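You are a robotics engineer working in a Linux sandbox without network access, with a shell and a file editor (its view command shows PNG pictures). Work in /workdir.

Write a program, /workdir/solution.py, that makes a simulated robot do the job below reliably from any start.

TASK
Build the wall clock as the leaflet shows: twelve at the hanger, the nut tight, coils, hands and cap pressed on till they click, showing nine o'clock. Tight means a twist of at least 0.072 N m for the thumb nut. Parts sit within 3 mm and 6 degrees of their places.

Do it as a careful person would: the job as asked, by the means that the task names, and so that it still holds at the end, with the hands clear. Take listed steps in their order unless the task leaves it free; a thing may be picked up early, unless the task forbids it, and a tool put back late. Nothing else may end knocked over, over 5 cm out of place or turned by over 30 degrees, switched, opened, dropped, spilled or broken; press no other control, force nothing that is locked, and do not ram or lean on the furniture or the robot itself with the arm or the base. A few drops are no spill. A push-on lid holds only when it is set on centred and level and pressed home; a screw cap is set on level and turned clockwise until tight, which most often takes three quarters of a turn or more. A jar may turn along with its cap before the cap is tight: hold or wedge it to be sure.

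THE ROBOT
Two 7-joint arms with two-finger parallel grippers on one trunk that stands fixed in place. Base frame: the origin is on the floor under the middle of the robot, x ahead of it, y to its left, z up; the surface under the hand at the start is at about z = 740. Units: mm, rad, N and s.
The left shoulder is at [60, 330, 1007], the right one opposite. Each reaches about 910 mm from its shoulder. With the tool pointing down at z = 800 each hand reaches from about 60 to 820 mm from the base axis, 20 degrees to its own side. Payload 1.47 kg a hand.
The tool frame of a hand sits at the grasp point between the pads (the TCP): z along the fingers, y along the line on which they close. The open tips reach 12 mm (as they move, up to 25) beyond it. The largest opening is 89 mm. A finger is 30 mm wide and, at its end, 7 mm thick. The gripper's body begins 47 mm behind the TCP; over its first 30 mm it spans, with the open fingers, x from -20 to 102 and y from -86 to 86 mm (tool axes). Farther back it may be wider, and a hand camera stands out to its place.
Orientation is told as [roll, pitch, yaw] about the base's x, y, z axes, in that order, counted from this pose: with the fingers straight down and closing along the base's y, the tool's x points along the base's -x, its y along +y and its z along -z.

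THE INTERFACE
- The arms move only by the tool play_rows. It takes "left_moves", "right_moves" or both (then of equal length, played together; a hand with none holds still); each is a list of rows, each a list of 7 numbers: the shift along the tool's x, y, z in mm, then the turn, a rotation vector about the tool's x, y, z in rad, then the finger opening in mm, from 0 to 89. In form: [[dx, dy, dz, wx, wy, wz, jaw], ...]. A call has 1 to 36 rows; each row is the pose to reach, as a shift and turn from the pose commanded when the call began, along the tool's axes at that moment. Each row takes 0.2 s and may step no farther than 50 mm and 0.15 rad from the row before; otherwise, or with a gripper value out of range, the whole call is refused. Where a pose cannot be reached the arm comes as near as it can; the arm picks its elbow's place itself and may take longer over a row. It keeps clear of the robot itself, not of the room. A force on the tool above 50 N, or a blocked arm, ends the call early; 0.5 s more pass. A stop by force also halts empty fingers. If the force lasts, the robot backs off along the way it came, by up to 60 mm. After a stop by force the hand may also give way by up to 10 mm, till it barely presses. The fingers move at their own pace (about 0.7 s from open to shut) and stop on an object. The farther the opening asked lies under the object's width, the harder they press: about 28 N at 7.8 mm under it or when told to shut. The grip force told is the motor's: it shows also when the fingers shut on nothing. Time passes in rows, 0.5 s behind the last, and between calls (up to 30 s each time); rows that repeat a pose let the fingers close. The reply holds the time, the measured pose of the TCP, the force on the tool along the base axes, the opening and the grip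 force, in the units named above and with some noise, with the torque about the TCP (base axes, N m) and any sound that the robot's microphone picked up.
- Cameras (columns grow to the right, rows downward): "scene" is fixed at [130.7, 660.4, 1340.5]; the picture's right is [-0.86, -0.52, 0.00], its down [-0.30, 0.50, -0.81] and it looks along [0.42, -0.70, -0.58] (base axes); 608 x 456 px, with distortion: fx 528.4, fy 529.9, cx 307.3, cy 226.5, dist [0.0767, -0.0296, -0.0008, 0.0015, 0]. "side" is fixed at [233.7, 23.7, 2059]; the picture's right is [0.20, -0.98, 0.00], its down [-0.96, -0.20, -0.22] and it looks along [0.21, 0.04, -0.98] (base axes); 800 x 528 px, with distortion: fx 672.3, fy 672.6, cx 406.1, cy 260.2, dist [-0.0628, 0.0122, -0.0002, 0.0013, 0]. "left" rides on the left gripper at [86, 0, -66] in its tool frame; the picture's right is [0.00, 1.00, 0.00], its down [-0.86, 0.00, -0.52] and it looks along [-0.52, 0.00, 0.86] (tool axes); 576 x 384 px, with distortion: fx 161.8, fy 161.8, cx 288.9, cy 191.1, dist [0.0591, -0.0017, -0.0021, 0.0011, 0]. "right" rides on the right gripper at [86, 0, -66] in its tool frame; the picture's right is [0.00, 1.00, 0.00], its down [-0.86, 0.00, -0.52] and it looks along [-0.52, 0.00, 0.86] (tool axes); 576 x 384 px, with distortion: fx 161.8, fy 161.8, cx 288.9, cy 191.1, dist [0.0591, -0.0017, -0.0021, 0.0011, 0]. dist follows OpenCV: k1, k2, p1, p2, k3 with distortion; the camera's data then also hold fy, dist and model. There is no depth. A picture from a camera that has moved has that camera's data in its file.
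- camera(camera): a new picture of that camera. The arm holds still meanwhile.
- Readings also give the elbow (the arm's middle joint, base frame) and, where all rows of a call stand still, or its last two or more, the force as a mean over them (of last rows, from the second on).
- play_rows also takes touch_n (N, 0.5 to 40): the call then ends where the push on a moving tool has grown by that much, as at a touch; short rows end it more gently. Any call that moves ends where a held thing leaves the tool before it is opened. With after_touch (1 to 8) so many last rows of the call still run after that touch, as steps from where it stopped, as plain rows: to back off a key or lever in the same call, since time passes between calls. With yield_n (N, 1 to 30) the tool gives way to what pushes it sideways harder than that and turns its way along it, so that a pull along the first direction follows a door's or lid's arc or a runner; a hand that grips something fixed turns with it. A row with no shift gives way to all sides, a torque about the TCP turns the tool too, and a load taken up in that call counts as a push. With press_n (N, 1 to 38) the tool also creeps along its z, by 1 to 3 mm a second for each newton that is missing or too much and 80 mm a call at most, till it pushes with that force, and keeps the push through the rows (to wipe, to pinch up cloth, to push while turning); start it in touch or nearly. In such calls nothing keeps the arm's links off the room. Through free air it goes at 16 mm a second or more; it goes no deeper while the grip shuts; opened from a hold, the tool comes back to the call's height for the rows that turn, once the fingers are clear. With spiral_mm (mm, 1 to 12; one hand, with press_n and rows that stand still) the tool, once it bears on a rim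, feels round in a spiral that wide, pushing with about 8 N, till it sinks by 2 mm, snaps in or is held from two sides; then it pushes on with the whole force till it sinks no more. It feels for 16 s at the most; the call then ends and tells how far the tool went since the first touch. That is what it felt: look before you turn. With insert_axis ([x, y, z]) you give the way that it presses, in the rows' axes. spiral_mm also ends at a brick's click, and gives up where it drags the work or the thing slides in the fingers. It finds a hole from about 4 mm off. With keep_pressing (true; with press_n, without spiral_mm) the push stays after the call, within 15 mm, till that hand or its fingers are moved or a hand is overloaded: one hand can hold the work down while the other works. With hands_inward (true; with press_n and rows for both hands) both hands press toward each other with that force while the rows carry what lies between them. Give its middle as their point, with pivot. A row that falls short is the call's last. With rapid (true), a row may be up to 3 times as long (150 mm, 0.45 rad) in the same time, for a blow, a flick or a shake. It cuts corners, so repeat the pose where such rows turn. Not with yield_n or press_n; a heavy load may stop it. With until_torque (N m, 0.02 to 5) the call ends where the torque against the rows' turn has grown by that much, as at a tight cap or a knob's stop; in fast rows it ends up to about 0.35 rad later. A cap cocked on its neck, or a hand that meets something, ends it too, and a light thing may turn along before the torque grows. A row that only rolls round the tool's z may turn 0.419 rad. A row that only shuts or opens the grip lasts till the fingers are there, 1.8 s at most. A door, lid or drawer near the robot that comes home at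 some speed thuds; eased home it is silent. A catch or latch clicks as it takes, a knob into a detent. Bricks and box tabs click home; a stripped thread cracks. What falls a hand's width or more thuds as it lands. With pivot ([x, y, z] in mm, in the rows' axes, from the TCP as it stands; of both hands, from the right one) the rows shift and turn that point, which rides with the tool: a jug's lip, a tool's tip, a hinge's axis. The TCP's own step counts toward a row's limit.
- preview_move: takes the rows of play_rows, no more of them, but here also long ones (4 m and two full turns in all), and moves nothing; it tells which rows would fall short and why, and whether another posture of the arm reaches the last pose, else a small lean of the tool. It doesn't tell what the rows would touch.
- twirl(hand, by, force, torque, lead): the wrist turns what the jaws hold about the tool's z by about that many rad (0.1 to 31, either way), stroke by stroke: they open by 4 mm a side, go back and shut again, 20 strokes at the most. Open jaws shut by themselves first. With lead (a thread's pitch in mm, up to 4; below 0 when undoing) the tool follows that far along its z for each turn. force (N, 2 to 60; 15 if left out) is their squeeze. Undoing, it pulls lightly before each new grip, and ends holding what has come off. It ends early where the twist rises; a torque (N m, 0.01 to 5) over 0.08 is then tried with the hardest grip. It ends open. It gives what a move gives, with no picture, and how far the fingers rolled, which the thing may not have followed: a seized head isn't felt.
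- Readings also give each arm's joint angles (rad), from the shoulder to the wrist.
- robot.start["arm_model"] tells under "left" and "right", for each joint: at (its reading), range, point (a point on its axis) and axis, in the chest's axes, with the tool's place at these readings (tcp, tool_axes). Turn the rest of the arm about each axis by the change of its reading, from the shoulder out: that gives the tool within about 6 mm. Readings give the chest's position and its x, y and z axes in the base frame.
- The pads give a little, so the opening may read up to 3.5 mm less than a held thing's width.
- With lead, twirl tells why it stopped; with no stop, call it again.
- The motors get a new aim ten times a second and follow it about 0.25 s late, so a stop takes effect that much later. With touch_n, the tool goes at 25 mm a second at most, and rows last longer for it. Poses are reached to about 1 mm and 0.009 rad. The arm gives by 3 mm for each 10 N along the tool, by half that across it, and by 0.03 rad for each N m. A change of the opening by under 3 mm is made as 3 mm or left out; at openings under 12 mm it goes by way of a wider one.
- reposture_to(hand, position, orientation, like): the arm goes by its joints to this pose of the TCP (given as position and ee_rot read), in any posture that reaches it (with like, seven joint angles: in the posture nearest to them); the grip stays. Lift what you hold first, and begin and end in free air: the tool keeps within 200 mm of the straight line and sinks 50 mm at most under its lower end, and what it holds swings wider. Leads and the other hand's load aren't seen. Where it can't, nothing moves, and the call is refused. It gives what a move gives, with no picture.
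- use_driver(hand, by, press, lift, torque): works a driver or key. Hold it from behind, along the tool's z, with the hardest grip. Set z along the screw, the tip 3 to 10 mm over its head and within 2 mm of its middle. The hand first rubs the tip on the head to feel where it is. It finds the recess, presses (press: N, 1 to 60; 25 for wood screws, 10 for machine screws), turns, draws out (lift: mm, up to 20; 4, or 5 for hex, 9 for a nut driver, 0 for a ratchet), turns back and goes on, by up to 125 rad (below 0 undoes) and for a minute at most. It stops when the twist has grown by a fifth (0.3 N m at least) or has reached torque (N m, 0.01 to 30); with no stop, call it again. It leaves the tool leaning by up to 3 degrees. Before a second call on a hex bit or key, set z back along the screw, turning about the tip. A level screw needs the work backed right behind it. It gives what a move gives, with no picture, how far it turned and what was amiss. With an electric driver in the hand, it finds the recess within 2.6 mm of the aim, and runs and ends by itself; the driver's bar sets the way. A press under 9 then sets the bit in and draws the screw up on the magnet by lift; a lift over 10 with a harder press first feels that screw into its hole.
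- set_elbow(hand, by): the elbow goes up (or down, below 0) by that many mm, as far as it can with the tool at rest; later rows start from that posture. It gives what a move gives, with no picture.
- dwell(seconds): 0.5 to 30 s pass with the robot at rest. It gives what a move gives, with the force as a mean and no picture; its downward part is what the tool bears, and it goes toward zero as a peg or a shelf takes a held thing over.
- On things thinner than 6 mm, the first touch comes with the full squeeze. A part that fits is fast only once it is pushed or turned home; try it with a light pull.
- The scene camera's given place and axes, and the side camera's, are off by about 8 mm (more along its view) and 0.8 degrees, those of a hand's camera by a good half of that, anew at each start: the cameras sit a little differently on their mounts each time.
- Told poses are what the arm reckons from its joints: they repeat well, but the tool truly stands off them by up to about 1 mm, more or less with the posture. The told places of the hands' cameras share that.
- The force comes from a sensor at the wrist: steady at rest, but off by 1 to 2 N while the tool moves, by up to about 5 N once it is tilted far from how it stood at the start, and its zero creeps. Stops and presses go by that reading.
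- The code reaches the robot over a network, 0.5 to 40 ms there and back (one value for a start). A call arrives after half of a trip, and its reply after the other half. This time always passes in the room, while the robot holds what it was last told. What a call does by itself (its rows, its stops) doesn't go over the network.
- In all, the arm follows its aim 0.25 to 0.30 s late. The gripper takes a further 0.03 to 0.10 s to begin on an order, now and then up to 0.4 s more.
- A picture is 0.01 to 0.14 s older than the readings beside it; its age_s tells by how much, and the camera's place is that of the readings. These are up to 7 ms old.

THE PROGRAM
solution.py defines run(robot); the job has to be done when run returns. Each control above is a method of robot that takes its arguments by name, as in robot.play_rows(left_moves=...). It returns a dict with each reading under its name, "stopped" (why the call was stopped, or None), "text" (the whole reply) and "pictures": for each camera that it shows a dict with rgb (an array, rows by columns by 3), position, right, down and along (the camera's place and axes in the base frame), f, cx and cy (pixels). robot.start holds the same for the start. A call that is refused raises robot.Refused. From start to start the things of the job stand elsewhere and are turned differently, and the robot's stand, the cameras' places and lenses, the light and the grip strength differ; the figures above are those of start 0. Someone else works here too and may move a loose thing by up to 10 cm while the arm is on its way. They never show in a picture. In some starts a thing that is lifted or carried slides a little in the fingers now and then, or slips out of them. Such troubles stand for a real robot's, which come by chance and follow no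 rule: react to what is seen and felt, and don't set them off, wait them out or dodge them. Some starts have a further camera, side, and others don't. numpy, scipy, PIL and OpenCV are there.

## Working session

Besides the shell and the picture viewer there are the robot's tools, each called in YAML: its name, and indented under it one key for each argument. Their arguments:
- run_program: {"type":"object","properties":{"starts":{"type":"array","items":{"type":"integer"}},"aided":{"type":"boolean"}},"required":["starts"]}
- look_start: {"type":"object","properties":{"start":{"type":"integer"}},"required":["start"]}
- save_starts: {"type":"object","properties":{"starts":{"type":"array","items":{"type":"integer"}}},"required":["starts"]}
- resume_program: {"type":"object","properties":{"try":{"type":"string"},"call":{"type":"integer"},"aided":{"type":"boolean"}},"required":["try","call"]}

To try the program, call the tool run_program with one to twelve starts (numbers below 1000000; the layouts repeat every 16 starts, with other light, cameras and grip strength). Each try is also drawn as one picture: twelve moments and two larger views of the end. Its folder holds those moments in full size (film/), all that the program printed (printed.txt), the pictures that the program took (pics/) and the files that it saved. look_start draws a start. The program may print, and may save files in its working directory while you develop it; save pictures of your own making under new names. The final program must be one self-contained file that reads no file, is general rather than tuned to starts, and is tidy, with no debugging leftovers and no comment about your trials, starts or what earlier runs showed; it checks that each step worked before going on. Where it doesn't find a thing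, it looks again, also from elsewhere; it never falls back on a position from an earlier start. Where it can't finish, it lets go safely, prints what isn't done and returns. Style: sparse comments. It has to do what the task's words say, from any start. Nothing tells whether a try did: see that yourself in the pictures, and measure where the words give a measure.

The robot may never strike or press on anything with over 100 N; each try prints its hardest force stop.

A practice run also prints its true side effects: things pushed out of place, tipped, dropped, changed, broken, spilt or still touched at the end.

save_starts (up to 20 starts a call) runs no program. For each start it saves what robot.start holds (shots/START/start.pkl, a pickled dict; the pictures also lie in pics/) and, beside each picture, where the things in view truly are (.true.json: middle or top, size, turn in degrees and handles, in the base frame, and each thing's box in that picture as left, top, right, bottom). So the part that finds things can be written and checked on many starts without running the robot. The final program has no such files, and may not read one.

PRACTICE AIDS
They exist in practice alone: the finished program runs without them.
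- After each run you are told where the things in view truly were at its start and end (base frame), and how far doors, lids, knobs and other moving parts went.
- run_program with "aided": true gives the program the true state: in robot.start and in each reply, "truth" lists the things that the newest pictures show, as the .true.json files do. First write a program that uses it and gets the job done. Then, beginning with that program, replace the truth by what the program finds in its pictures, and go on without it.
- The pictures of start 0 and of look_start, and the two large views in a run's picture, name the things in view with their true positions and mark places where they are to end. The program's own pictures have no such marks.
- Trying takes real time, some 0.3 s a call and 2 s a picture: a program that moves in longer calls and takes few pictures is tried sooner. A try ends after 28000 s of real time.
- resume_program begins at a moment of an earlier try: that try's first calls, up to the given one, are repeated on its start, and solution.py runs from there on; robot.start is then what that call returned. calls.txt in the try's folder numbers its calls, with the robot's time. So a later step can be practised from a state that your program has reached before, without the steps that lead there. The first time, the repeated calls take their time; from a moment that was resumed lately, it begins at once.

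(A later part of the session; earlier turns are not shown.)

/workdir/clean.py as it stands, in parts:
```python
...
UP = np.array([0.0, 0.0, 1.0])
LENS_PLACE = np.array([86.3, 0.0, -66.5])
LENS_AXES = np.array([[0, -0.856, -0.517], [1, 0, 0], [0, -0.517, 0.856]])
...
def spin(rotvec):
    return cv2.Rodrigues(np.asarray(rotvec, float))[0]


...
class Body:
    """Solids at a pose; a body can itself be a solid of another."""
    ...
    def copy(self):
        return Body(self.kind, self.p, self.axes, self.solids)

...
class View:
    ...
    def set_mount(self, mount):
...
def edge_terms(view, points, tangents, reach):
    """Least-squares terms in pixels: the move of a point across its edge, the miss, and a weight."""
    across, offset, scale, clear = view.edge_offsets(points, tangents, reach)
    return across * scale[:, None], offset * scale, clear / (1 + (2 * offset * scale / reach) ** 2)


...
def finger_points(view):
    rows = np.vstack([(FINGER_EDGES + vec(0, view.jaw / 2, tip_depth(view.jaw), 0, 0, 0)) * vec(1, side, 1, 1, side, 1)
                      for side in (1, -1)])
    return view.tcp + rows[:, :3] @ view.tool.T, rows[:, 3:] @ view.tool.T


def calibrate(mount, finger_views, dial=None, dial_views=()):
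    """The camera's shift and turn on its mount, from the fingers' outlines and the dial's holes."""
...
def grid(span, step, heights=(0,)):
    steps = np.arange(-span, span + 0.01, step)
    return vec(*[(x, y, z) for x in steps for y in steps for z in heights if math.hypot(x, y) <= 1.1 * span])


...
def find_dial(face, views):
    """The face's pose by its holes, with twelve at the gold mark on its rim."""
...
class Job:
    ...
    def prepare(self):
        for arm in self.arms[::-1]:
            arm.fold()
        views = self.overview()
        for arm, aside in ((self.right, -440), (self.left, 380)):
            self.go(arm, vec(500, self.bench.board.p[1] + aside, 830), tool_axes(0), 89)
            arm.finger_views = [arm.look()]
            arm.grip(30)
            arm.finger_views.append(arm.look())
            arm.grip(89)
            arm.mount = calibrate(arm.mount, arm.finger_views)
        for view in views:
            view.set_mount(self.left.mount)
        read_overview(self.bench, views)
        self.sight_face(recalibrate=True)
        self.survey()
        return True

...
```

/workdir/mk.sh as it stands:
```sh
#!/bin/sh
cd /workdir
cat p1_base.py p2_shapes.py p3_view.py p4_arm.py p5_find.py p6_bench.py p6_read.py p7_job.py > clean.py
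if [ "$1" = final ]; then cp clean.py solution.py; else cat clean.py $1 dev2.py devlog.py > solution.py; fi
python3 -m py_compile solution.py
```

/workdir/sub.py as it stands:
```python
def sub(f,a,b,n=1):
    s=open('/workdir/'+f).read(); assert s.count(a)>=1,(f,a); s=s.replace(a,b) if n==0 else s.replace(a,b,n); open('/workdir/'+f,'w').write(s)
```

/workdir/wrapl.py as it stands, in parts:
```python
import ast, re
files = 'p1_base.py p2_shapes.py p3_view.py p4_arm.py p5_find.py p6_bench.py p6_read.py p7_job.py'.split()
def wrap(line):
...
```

View /workdir/v/face_conf.png

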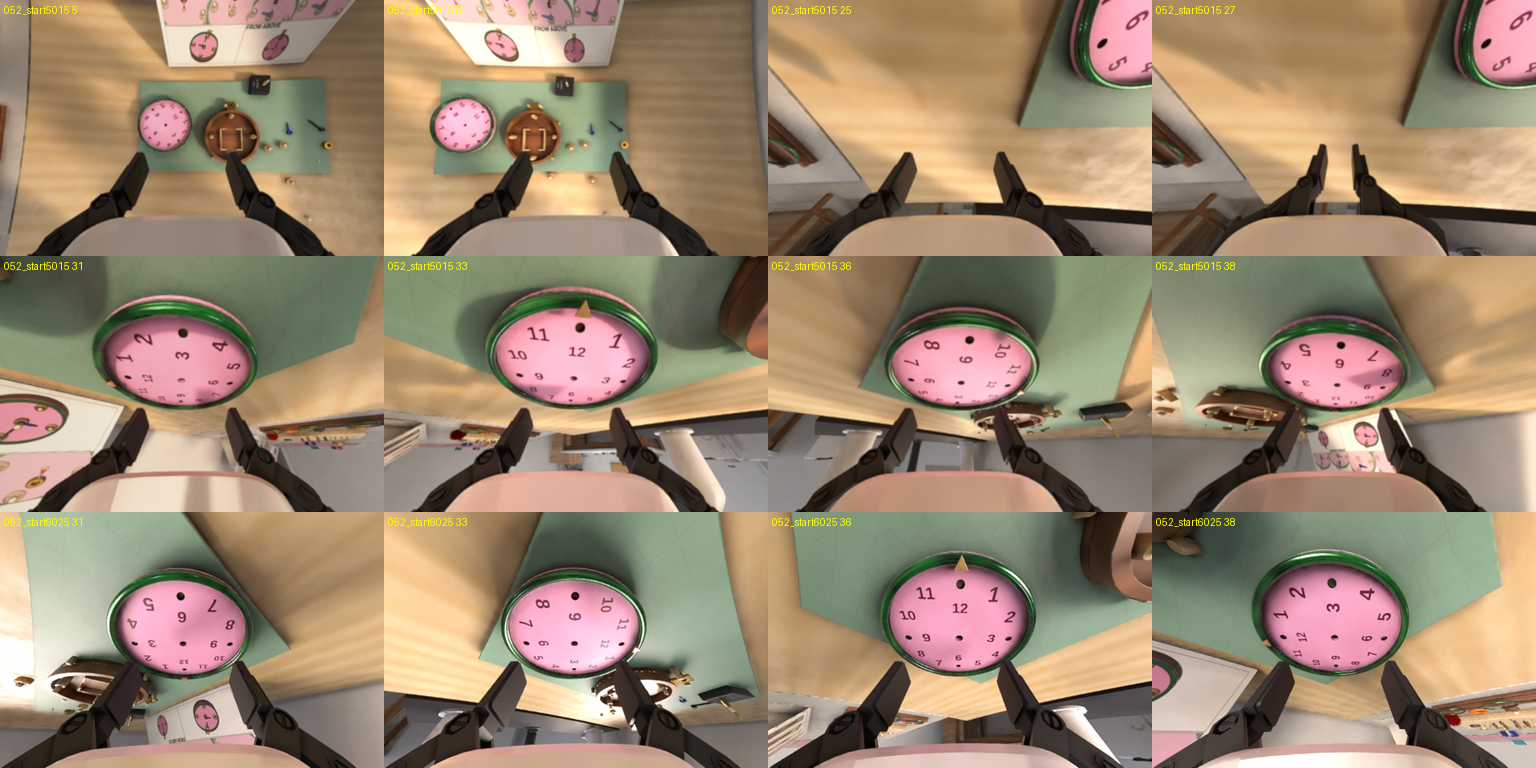

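```bash
cd /workdir && cat p3_view.py | sed -n 1,170p | grep -n 'class View' -A62 | cut -d- -f2- | head -75; grep -n 'def calibrate' -A45 p*.py | cut -d- -f3-; cat q4.py | head -30
```

```text
22:class View:
    def __init__(self, picture, tcp, tool, jaw, mount):
        self.rgb = np.asarray(picture["rgb"])[..., :3].astype(np.float32)
        self.focal = vec(picture["f"], picture.get("fy", picture["f"]))
        self.centre = vec(picture["cx"], picture["cy"])
        self.dist = np.asarray(picture.get("dist", np.zeros(5)), float)
        self.tcp, self.tool, self.jaw = tcp, tool, jaw
        self.set_mount(mount)

    def set_mount(self, mount):
        self.place = self.tcp + self.tool @ (LENS_PLACE + mount[:3])
        self.axes = self.tool @ spin(mount[3:6]) @ LENS_AXES
        self.open = np.zeros(self.rgb.shape[:2], np.uint8)
        self.open[4:-4, 4:-4] = 1
        for hull in finger_hulls(self.jaw):
            pixels = cv2.convexHull(np.int32(self.project(self.tcp + hull @ self.tool.T) * 16))
            cv2.fillConvexPoly(self.open, pixels, 0, shift=4)

    def project(self, points):
        local = (points - self.place) @ self.axes
        depth = np.maximum(local[..., 2], 1e-3)
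        x, y = np.clip(local[..., 0] / depth, -3, 3), np.clip(local[..., 1] / depth, -3, 3)
        k1, k2, p1, p2, k3 = self.dist
        r2 = np.minimum(x * x + y * y, 9.0)
        gain = 1 + r2 * (k1 + r2 * (k2 + r2 * k3))
        u = x * gain + 2 * p1 * x * y + p2 * (r2 + 2 * x * x)
        v = y * gain + p1 * (r2 + 2 * y * y) + 2 * p2 * x * y
        return np.stack([u, v], -1) * self.focal + self.centre

    def rays(self, pixels):
        flat = (np.asarray(pixels, float).reshape(-1, 1, 2) - self.centre) / self.focal
        flat = cv2.undistortPointsIter(flat, np.eye(3), self.dist, None, None, (3, 30, 1e-7)).reshape(-1, 2)
        return unit(np.c_[flat, np.ones(len(flat))] @ self.axes.T).reshape(np.shape(pixels)[:-1] + (3,))

    def sees(self, points):
        """Whether points are in the picture and not behind a finger."""
        return sample(self.open, self.project(points)) > 0

    def colours(self, points):
        return sample(self.rgb, self.project(points))

    @cached_property
    def tensor(self):
        """Squared relative contrast by doubled direction, at twice the picture's size."""
        fine = cv2.GaussianBlur(cv2.resize(self.rgb, None, fx=2, fy=2, interpolation=cv2.INTER_CUBIC), (0, 0), 1.1)
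        light = cv2.GaussianBlur(fine.mean(2), (0, 0), 6) + 20
        fine = cv2.transform(fine, TINTS)
        gx, gy = cv2.Sobel(fine, -1, 1, 0) / 4, cv2.Sobel(fine, -1, 0, 1) / 4
        return np.dstack([(gx * gx - gy * gy).sum(2), 2 * (gx * gy).sum(2)]) / light[..., None] ** 2

    @cached_property
    def soft_tensor(self):
        size = np.linalg.norm(self.tensor, axis=-1, keepdims=True)
        return cv2.resize(cv2.GaussianBlur(self.tensor / (size + 4 * FAINT ** 2), (0, 0), 1.5), None, fx=0.5, fy=0.5)

    def edge_normals(self, points, tangents):
        pixels = self.project(points)
        along = unit(self.project(points + 0.3 * tangents) - pixels + 1e-9)
        x, y = along[:, 1], -along[:, 0]
        return pixels, np.c_[x, y], np.c_[x * x - y * y, 2 * x * y]

    def edge_offsets(self, points, tangents, reach):
        """For each model edge point: the way across the edge, how far along it the picture's edge lies
p3_view.py:147:def calibrate(mount, finger_views, dial=None, dial_views=()):
    """The camera's shift and turn on its mount, from the fingers' outlines and the dial's holes."""
    level = dial.p[2] if dial else 0
    stiff = np.r_[[0.04] * 3, [1.2e4] * 3, 0, 0, 0.5, 0] + 1e-6
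    for reach in ((8, 6, 4) if dial is None else ()) + (2.5, 2, 1.5, 1, 0.8):
        normal = np.diag(stiff)
        push = -stiff * np.r_[mount, 0, 0, dial.p[2] - level if dial else 0, 0]
        for view in [*finger_views, *dial_views]:
            view.set_mount(mount)
            on_dial = view in dial_views
            points, tangents = seen_edges(dial, view) if on_dial else finger_points(view)
            if len(points):
                across, miss, weight = edge_terms(view, points, tangents, reach)
                moved = np.c_[across, np.cross(points - dial.p, across)[:, 2]] if on_dial else np.zeros((len(miss), 4))
                jac = np.c_[-across @ view.tool, -np.cross(points - view.place, across) @ view.tool, moved]
                weight = weight * (0.3 if on_dial else 1.0)
                normal, push = normal + jac.T @ (jac * weight[:, None]), push + jac.T @ (weight * miss)
        step = np.linalg.solve(normal, push)
        mount = mount + step[:6]
        if dial:
            dial.p, dial.axes = dial.p + step[6:9], spin(step[9] * UP) @ dial.axes
    return mount


from q1 import *
import collections, os
KIND = {'coil': 'hour coil', 'nut': 'thumb nut', 'cap': 'pearl cap', 'hour': 'hour hand', 'minute': 'minute hand', 'movement': 'clock movement'}
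CTR = {'coil': (0, 0, 8.2), 'nut': (0, 0, 4), 'cap': (0, 0, 5.7), 'hour': (12.5, 0, 3.5), 'minute': (20, 0, 3.5), 'movement': (-8, 0, 24.3)}
def index(R):
    p=R+'/idx.pkl'
    if os.path.exists(p): return pickle.load(open(p,'rb'))
    out=[]
    for l in open(R+'/log.txt'):
        w=l.split(None,3)
        if len(w)>2 and w[1]=='camera': out.append((int(w[0]),w[2],eval(w[3])))
    pickle.dump(out,open(p,'wb')); return out
def groups(R, what, side=None):
    g=collections.defaultdict(list)
    for n,s,tag in index(R):
        if tag and tag[0]==what and side in (None,s): g[tag].append(n)
    return g
def state_at(R,n):
    ns=[int(f[-7:-4]) if f[-8]=='s' else int(f[-8:-4]) for f in glob.glob(R+'/s*.pkl')]
    return state(R+'/s%03d.pkl'%min(k for k in ns if k>=n))
def truth_near(vs,kind,p):
    ts=[t for v in vs for t in v.c['truth'] or () if t['name']==KIND[kind]]
    return min(ts,key=lambda t:np.linalg.norm(p-t['centre'])) if ts else None
def target(vs):
    A=np.zeros((3,3)); b=np.zeros(3)
    for v in vs:
        d=v.tool@(spin([0,rad(-10),0])@LENS_AXES[:,2]); M=np.eye(3)-np.outer(d,d); A+=M; b+=M@v.place
    return np.linalg.solve(A+1e-6*np.eye(3),b)
if __name__=='__main__':
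  res=[]
```

```bash
cd /workdir && grep -n 'mount' p4_arm.py; sed -n 130,146p p3_view.py; cat > q11.py <<'E'
from clean import *
import glob, json, sys
from PIL import Image
np.set_printoptions(precision=2, suppress=True, linewidth=200)
def pics(run):
    fs = sorted((f for f in glob.glob(f'runs/{run}/pics/*.json') if 'true' not in f), key=lambda n:int(n.split('/')[-1].split('_')[0]))
    return [(int(f.split('/')[-1].split('_')[0]), f) for f in fs if 'left' in f.split('/')[-1] or 'right' in f.split('/')[-1]]
def load(f, jaw, mount=np.zeros(6)):
    j = json.load(open(f)); j['rgb'] = np.asarray(Image.open(f[:-5]+'.png').convert('RGB'))
    axes = np.array([j['right'], j['down'], j['along']]).T
    u,_,vt = np.linalg.svd(axes @ LENS_AXES.T); tool = u@vt
    return View(j, np.array(j['position']) - tool @ LENS_PLACE, tool, jaw, mount)
def show(m): return np.r_[m[:3], np.degrees(m[3:])]
if __name__ == '__main__':
  for run in sys.argv[1:]:
    ps = [f for n,f in pics(run) if n>0]
    fv = [load(ps[4], 88.9), load(ps[5], 30)]
    m = np.zeros(6)
    print(run, ps[4][-14:])
    for k in range(4):
        m = calibrate(m, fv)
        vs = [load(f, 88.9, m) for f in ps[6:10]]
        c = np.mean([v.place for v in vs], 0); c[2] = 768
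        d = find_dial(Body('face', c), vs)
        print('  ', show(m), 'dial', d.p, 'score %.2f tilt %.1f' % (d.score, np.degrees(d.tilt)))
E
python3 q11.py 052_start5015 052_start6025 052_start5013 051_start5000
```

```text
24:        self.mount, self.finger_views, self.balked = np.zeros(6), [], []
160:        return View(reply["pictures"][self.side], self.p, self.axes, self.width, self.mount)
                across, miss, weight = edge_terms(view, points, tangents, reach)
                jac = np.c_[across, np.cross(points - middle, across)]
                normal, push = normal + jac.T @ (jac * weight[:, None]), push + jac.T @ (weight * miss)
                agree, count = agree + weight.sum(), count + len(points)
        step = freedom.T @ np.linalg.solve(freedom @ normal @ freedom.T, freedom @ push)
        body.axes = spin(step[3:]) @ body.axes
        body.p = body.p + middle + step[:3] - body.middle
        body.score = agree / count
    return body


def finger_points(view):
    rows = np.vstack([(FINGER_EDGES + vec(0, view.jaw / 2, tip_depth(view.jaw), 0, 0, 0)) * vec(1, side, 1, 1, side, 1)
                      for side in (1, -1)])
    return view.tcp + rows[:, :3] @ view.tool.T, rows[:, 3:] @ view.tool.T


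052_start5015 /025_left.json
   [-1.9   1.39  1.56 -0.06 -0.03  0.07] dial [640.45 340.57 764.76] score 0.09 tilt 3.9
   [-0.16  2.34  0.18 -0.07 -0.05  0.14] dial [641.23 340.08 764.3 ] score 0.13 tilt 3.4
   [ 5.48  4.74 -3.62 -0.03 -0.05  0.07] dial [640.05 335.38 762.6 ] score 0.20 tilt 1.3
   [ 9.32  6.15 -7.4  -0.24  0.1  -0.02] dial [641.64 334.09 761.46] score 0.63 tilt 0.1
052_start6025 /024_left.json
   [ 2.49  4.07 -3.49  0.02 -0.05 -0.06] dial [600.08 281.14 764.97] score 0.14 tilt 1.3
   [-3.73  6.05  2.5  -0.51  0.05 -0.18] dial [593.46 284.03 761.52] score 0.65 tilt 0.1
   [-3.73  6.05  2.5  -0.51  0.05 -0.18] dial [593.46 284.03 761.52] score 0.65 tilt 0.1
   [-3.73  6.05  2.5  -0.51  0.05 -0.18] dial [593.46 284.03 761.52] score 0.65 tilt 0.1
052_start5013 /025_left.json
   [-1.5  -1.96 -3.32 -0.1  -0.03 -0.13] dial [643.13 333.93 761.04] score 0.69 tilt 0.1
   [-1.5  -1.96 -3.32 -0.1  -0.03 -0.13] dial [643.13 333.93 761.04] score 0.69 tilt 0.1
   [-1.5  -1.96 -3.32 -0.1  -0.03 -0.13] dial [643.13 333.93 761.04] score 0.69 tilt 0.1
   [-1.5  -1.96 -3.32 -0.1  -0.03 -0.13] dial [643.13 333.93 761.04] score 0.69 tilt 0.1
051_start5000 /025_left.json
   [ 7.37  1.01 -2.25  0.08  0.14 -0.  ] dial [643.19 336.99 761.38] score 0.58 tilt 0.1
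   [ 7.37  1.01 -2.25  0.08  0.14 -0.  ] dial [643.19 336.99 761.38] score 0.58 tilt 0.1
   [ 7.37  1.01 -2.25  0.08  0.14 -0.  ] dial [643.19 336.99 761.38] score 0.58 tilt 0.1
   [ 7.37  1.01 -2.25  0.08  0.14 -0.  ] dial [643.19 336.99 761.38] score 0.58 tilt 0.1
```

```bash
cd /workdir && sed -n 82,128p p3_view.py; grep -n 'def grid' -A6 p1_base.py; grep -n 'FINGER_EDGES' p*.py | head -3; nproc; ls runs | cut -d_ -f1 | uniq -c | tail -12
```

```text
    def edge_offsets(self, points, tangents, reach):
        """For each model edge point: the way across the edge, how far along it the picture's edge lies
        (mm), the pixels per mm, and how clear that edge is (0 to 1)."""
        across = unit(np.cross(points - self.place, tangents))
        pixels, normal, twice = self.edge_normals(points, tangents)
        scale = ((self.project(points + 0.3 * across) - pixels) * normal).sum(-1) / 0.3
        steps = np.arange(-math.ceil(reach * 3) - 1, math.ceil(reach * 3) + 2) / 2
        tensor = sample(self.tensor, 2 * (pixels[:, None] + steps[:, None] * normal[:, None]) + 0.5)
        energy = np.sqrt(np.maximum((tensor * twice[:, None]).sum(-1), 0))
        before, middle, after = energy[:, :-2], energy[:, 1:-1], energy[:, 2:]
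        peak = (middle > before) & (middle >= after)
        places = steps[1:-1] + 0.25 * (after - before) / np.maximum(2 * middle - before - after, 1e-9) * peak
        clear = peak * middle ** 2 / (middle ** 2 + FAINT ** 2)
        best = np.arange(len(points)), (clear * middle ** 0.3 * np.exp(-0.5 * (places / reach) ** 2)).argmax(1)
        return across * np.sign(scale)[:, None], places[best] / np.abs(scale), np.abs(scale), clear[best]


FINGER_EDGES = np.vstack([line((-14.4, 0.27, -20), (-14.4, 0.27, -7), 1), line((-10, 0.3, -1.15), (9, 0.3, -1.15), 1),
                          line((16, 3, -2.6), (16, 5.5, -2.6), 1), line((16, 6.8, -5), (16, 6.8, -13), 1)])


def edge_terms(view, points, tangents, reach):
    """Least-squares terms in pixels: the move of a point across its edge, the miss, and a weight."""
    across, offset, scale, clear = view.edge_offsets(points, tangents, reach)
    return across * scale[:, None], offset * scale, clear / (1 + (2 * offset * scale / reach) ** 2)


def seen_edges(body, view, others=()):
    points, tangents = np.hsplit(body.edges(view.place), 2)
    keep = view.sees(points)
    for other in others:
        keep &= ~other.hides(points, view.place)
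    return points[keep], tangents[keep]


FREE = np.eye(6)
SHIFTS, FLAT, UPRIGHT = FREE[:3], FREE[[0, 1, 5]], FREE[[0, 1, 2, 5]]


def fit(body, views, reaches=(3, 2, 1.2, 0.8), freedom=FREE, others=()):
    """Draws the body's edges onto those in the pictures; freedom's rows are the allowed shifts and turns."""
    for reach in reaches:
        middle = body.middle
        normal, push, agree, count = np.diag([1, 1, 1, 60, 60, 60]) * 0.5 / reach, np.zeros(6), 0.0, 1e-9
        for view in views:
            points, tangents = seen_edges(body, view, others)
p3_view.py:100:FINGER_EDGES = np.vstack([line((-14.4, 0.27, -20), (-14.4, 0.27, -7), 1), line((-10, 0.3, -1.15), (9, 0.3, -1.15), 1),
p3_view.py:142:    rows = np.vstack([(FINGER_EDGES + vec(0, view.jaw / 2, tip_depth(view.jaw), 0, 0, 0)) * vec(1, side, 1, 1, side, 1)
2
      1 041
      1 042
     12 043
      8 044
      1 045
      1 046
     12 047
     12 048
      5 049
     10 050
     12 051
     12 052
```

```bash
cd /workdir && grep -n 'def slide' -A22 p*.py | cut -d- -f3-; grep -n 'def grid' -A8 p*.py | cut -d- -f3-; grep -n 'def agreement\|def match' -A12 p*.py | cut -d- -f3-; cat > q12.py <<'E'
from q11 import *
import pickle, time
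def agree(m, fv):
    s = n = 0
    for v in fv:
        v.set_mount(m); p, t = finger_points(v)
        s += edge_terms(v, p, t, 0.8)[2].sum(); n += len(p)
    return s / n
def finger_sets(run):
    ps = [f for n,f in pics(run) if n>0]
    r = [i for i,f in enumerate(ps) if f.endswith('right.json')][0]
    return {'right': [load(ps[r], 88.9), load(ps[r+1], 30)], 'left': [load(ps[r+2], 88.9), load(ps[r+3], 30)]}
if __name__ == '__main__':
    import os
    for run in sorted(os.listdir('runs')):
        if run[:3] not in ('047','048','051','052'): continue
        out = run
        for side, fv in finger_sets(run).items():
            m = calibrate(np.zeros(6), fv); a = agree(m, fv)
            m2 = m
            for k in range(5): m2 = calibrate(m2, fv)
            out += f'  {side[0]} {np.round(m[:3],1)} {a:.2f}' + (f' -> {np.round(m2[:3],1)} {agree(m2,fv):.2f}' if np.abs(m2-m).max()>0.3 else '')
        print(out, flush=True)
E
time python3 q12.py
```

```text
p5_find.py:102:def slide(body, views, shifts, others=()):
    """Moves the body by whichever shift lays its edges best on the pictures' and scores it."""
    total, count = np.zeros(len(shifts)), 1e-9
    for view in views:
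        points, tangents = seen_edges(body, view, others)
        if len(points) > 3:
            every = 1 + len(points) // 150
            points, tangents = points[::every], tangents[::every]
            pixels, _, twice = view.edge_normals(points, tangents)
            rates = np.stack([view.project(points + axis) - view.project(points - axis) for axis in np.eye(3) / 2])
            found = sample(view.soft_tensor, pixels + np.tensordot(shifts, rates, 1))
            total += np.maximum(np.einsum("spk,pk->sp", found, np.float32(twice)), 0).sum(1)
            count += len(points)
    body.p, body.score = body.p + shifts[total.argmax()], total.max() / count
    return body


def best_of(bodies):
    return max(bodies, key=lambda body: body.score)


def grid(span, step, heights=(0,)):
    steps = np.arange(-span, span + 0.01, step)
p5_find.py:123:def grid(span, step, heights=(0,)):
    steps = np.arange(-span, span + 0.01, step)
    return vec(*[(x, y, z) for x in steps for y in steps for z in heights if math.hypot(x, y) <= 1.1 * span])


def resting(kind, axes, centre, level):
    body = Body(kind, 0 * UP, axes)
    body.p = vec(*(centre - body.middle)[:2], level - body.skin()[:, 2].min())
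    return body
047_start100  r [-0.6 -1.7 -1.9] 0.84  l [-0.9  1.  -1.1] 0.79
047_start101  r [-2.5  3.1  3.9] 0.83  l [-4.1  2.6 -1.1] 0.85
047_start102  r [-3.   0.5  3.7] 0.68  l [-0.7  0.3  3.3] 0.80
047_start103  r [ 0.5 -1.1 -1.9] 0.80  l [-5.8  1.5  4.4] 0.72
047_start104  r [-1.8  6.3  0.8] 0.80  l [ 1.2 -3.9  0.1] 0.88
047_start105  r [-0.2 -1.   2.5] 0.79  l [ 4.1 -0.7 -3.9] 0.77
047_start106  r [ 1.3 -1.6 -8.6] 0.69  l [-3.8 -1.6  1.2] 0.85
047_start107  r [3.6 3.9 1. ] 0.71  l [ 2.  -2.6 -1.7] 0.88
047_start108  r [ 2.7 -1.1  4.9] 0.71  l [-4.6 -2.1 -0.3] 0.91
047_start109  r [-1.6  1.8 -1.8] 0.78  l [-0.7  1.6 -2.3] 0.83
047_start110  r [-1.8 -3.3 -4.3] 0.89  l [ 2.2  4.2 -2.4] 0.78
047_start111  r [ 1.9  4.9 -3.6] 0.82  l [0.8 1.1 2.1] 0.81
048_start112  r [-0.4  1.2  0.1] 0.75  l [ 2.9 -0.4  4.5] 0.76
048_start113  r [ 6.2 -3.5 -8.4] 0.85  l [1.2 1.1 0.2] 0.85
048_start114  r [ 1.6  1.8 -3.6] 0.76  l [-2.6  3.6  1.6] 0.86
048_start115  r [ 1.9 -3.8  5.5] 0.77  l [-7.5 -1.9  2. ] 0.85
048_start2000  r [ 3.7 -0.4 -1.2] 0.80  l [-3.6  0.1  6.6] 0.76
048_start2001  r [-4.1 -3.3  7.2] 0.81  l [ 6.6 -4.3 -3.9] 0.85
048_start2002  r [-0.4  1.   4. ] 0.84  l [ 4.   2.8 -3.9] 0.77
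048_start2003  r [-6.7 -1.5 10.6] 0.80  l [ 6.4  1.9 -4.7] 0.83
048_start3012  r [ 1.6 -3.  -2.9] 0.74  l [ 1.  -2.9  3.5] 0.86
048_start3014  r [-5.   1.6 -1.4] 0.72  l [-2.5 -6.2  2. ] 0.72 -> [-2.9 -5.9  1.9] 0.80
048_start3022  r [-2.1  1.1  4.2] 0.83  l [-3.8 -3.6 -4.6] 0.79
048_start3023  r [-0.   1.2 -0.5] 0.74  l [-3.8  2.2  2.8] 0.81
051_start5000  r [1.1 2.7 0.2] 0.83  l [ 7.4  1.  -2.3] 0.76
051_start5001  r [ 5.   2.1 -2.6] 0.85  l [ 2.9 -2.3 -7.3] 0.86
051_start5002  r [ 2.8 -1.  -0.2] 0.78  l [-5.2  1.2 -1. ] 0.82
051_start5003  r [ 4.2 -3.9  1.9] 0.74  l [-1.  -1.1 -7. ] 0.83
051_start5004  r [-3.   4.6  6.6] 0.69  l [ 7.7 -0.4  2.9] 0.74
051_start5005  r [ 1.4 -0.8 -5.2] 0.83  l [-0.7  1.   5.5] 0.84
051_start5006  r [ 4.  -5.  -5.4] 0.88  l [-2.1 -0.3 -2.4] 0.86
051_start5007  r [-6.2 -4.6  1.5] 0.70 -> [-6.6 -4.9  1.7] 0.74  l [ 4.8  2.6 -5.9] 0.89
051_start5008  r [-0.   2.3  1.4] 0.71  l [-2.2 -4.4  2. ] 0.83
051_start5009  r [ 1.1 -4.3 -5.6] 0.80  l [-4.2  2.2  5.3] 0.80
051_start5010  r [-3.3  1.2  0.5] 0.75  l [ 1.3  4.6 -2.9] 0.81
051_start5011  r [-0.2  3.1  2.3] 0.86  l [ 3.1 -0.6  4.5] 0.72
052_start5012  r [ 2.   1.6 -5.7] 0.82  l [ 1.9 -2.  -4.2] 0.86
052_start5013  r [-3.5  1.1 -2.3] 0.74  l [-1.5 -2.  -3.3] 0.88
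052_start5014  r [ 3.8 -2.2 -4.8] 0.88  l [ 1.5 -0.2  5.9] 0.77
052_start5015  r [-5.5  1.7  2.4] 0.79  l [-1.9  1.4  1.6] 0.21 -> [ 9.3  6.2 -7.4] 0.82
052_start6016  r [-6.6  1.3  3.6] 0.78  l [-0.6 -2.   4.9] 0.82
052_start6017  r [-4.7  2.2  1.6] 0.71  l [-6.1  3.1  4.6] 0.88
052_start6018  r [-1.5 -2.1 -1.9] 0.87  l [-1.7  3.1  0. ] 0.87
052_start6019  r [ 2.1  0.7 -1.5] 0.82  l [-3.6  1.7  3.1] 0.79
052_start6021  r [-1.4 -3.6 -0.5] 0.78  l [ 7.3 -1.4 -2.6] 0.85
052_start6022  r [-0.1 -0.6 -1.8] 0.74  l [ 4.3  2.5 -0.1] 0.83
052_start6025  r [-4.3  3.8  2.5] 0.74  l [ 2.5  4.1 -3.5] 0.23 -> [-3.7  6.1  2.5] 0.84
052_start6027  r [2.6 3.5 2. ] 0.82  l [-1.7 -3.3  0.1] 0.76
real	0m20.774s
user	0m19.904s
sys	0m0.979s
```

```bash
cd /workdir && python3 - <<'E'
from sub import sub
sub('p3_view.py', '''            dial.p, dial.axes = dial.p + step[6:9], spin(step[9] * UP) @ dial.axes
    return mount
''', '''            dial.p, dial.axes = dial.p + step[6:9], spin(step[9] * UP) @ dial.axes
    return mount


def find_mount(finger_views):
    """Calibrates from a spread of first guesses, and keeps what fits the fingers' outlines best."""
    def agreement(mount):
        for view in finger_views:
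            view.set_mount(mount)
        return sum(edge_terms(view, *finger_points(view), 0.8)[2].sum() for view in finger_views)

    return max((calibrate(np.r_[shift, 0, 0, 0], finger_views) for shift in grid(12, 4)), key=agreement)
''')
sub('p7_job.py', 'arm.mount = calibrate(arm.mount, arm.finger_views)\n', 'arm.mount = find_mount(arm.finger_views)\n')
E
cat p1_base.py p2_shapes.py p3_view.py p4_arm.py p5_find.py p6_bench.py p6_read.py p7_job.py > clean.py
cat > q13.py <<'E'
from q12 import *
import clean, os
rng = np.random.default_rng(1); base = clean.LENS_PLACE.copy(); bad_old = bad_new = n = 0; T=[]; worst=0
for run in sorted(os.listdir('runs')):
    if run[:3] not in ('047','048','051','052'): continue
    clean.LENS_PLACE = base
    for side, fv in finger_sets(run).items():
        clean.LENS_PLACE = base
        old = np.zeros(6)
        for k in range(6): old = calibrate(old, fv)
        t=time.process_time(); m = find_mount(fv); T.append(time.process_time()-t)
        d = np.abs(m-old)[:3].max()
        if d > 0.3: print(run, side, 'differs', show(old), '%.2f' % agree(old, fv), show(m), '%.2f' % agree(m, fv), flush=True)
        for k in range(2):
            truth = rng.normal(0, 5.5, 3)
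            clean.LENS_PLACE = base + m[:3] - truth
            a = calibrate(np.zeros(6), fv); b = find_mount(fv); n += 1
            bad_old += np.linalg.norm(a[:3]-truth) > 2; e = np.linalg.norm(b[:3]-truth); bad_new += e > 2; worst=max(worst,e)
            if e > 2: print('  miss', run, side, truth, show(b), flush=True)
print('n', n, 'old bad', bad_old, 'new bad', bad_new, 'worst', worst, 'time', np.mean(T))
E
time python3 q13.py
```

```text
  miss 051_start5004 right [  2.67   8.8  -12.54] [ 2.67  9.18 -3.91 -0.56 -0.04 -0.04]
n 192 old bad 56 new bad 1 worst 8.642403443023253 time 0.4413971640520846
real	2m28.890s
user	2m27.984s
sys	0m0.965s
```

```bash
cd /workdir && ./mk.sh final && awk 'length>120' solution.py | wc -l && cp solution.py bak_final/solution_053.py && md5sum solution.py && diff bak_final/solution_051.py solution.py
```

```text
0
93aa73a0c83971a38d25164a80fec748  solution.py
460a461,470
> def find_mount(finger_views):
>     """Calibrates from a spread of first guesses, and keeps what fits the fingers' outlines best."""
>     def agreement(mount):
>         for view in finger_views:
>             view.set_mount(mount)
>         return sum(edge_terms(view, *finger_points(view), 0.8)[2].sum() for view in finger_views)
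> 
>     return max((calibrate(np.r_[shift, 0, 0, 0], finger_views) for shift in grid(12, 4)), key=agreement)
> 
> 
1485c1495
<             arm.mount = calibrate(arm.mount, arm.finger_views)
---
>             arm.mount = find_mount(arm.finger_views)
```

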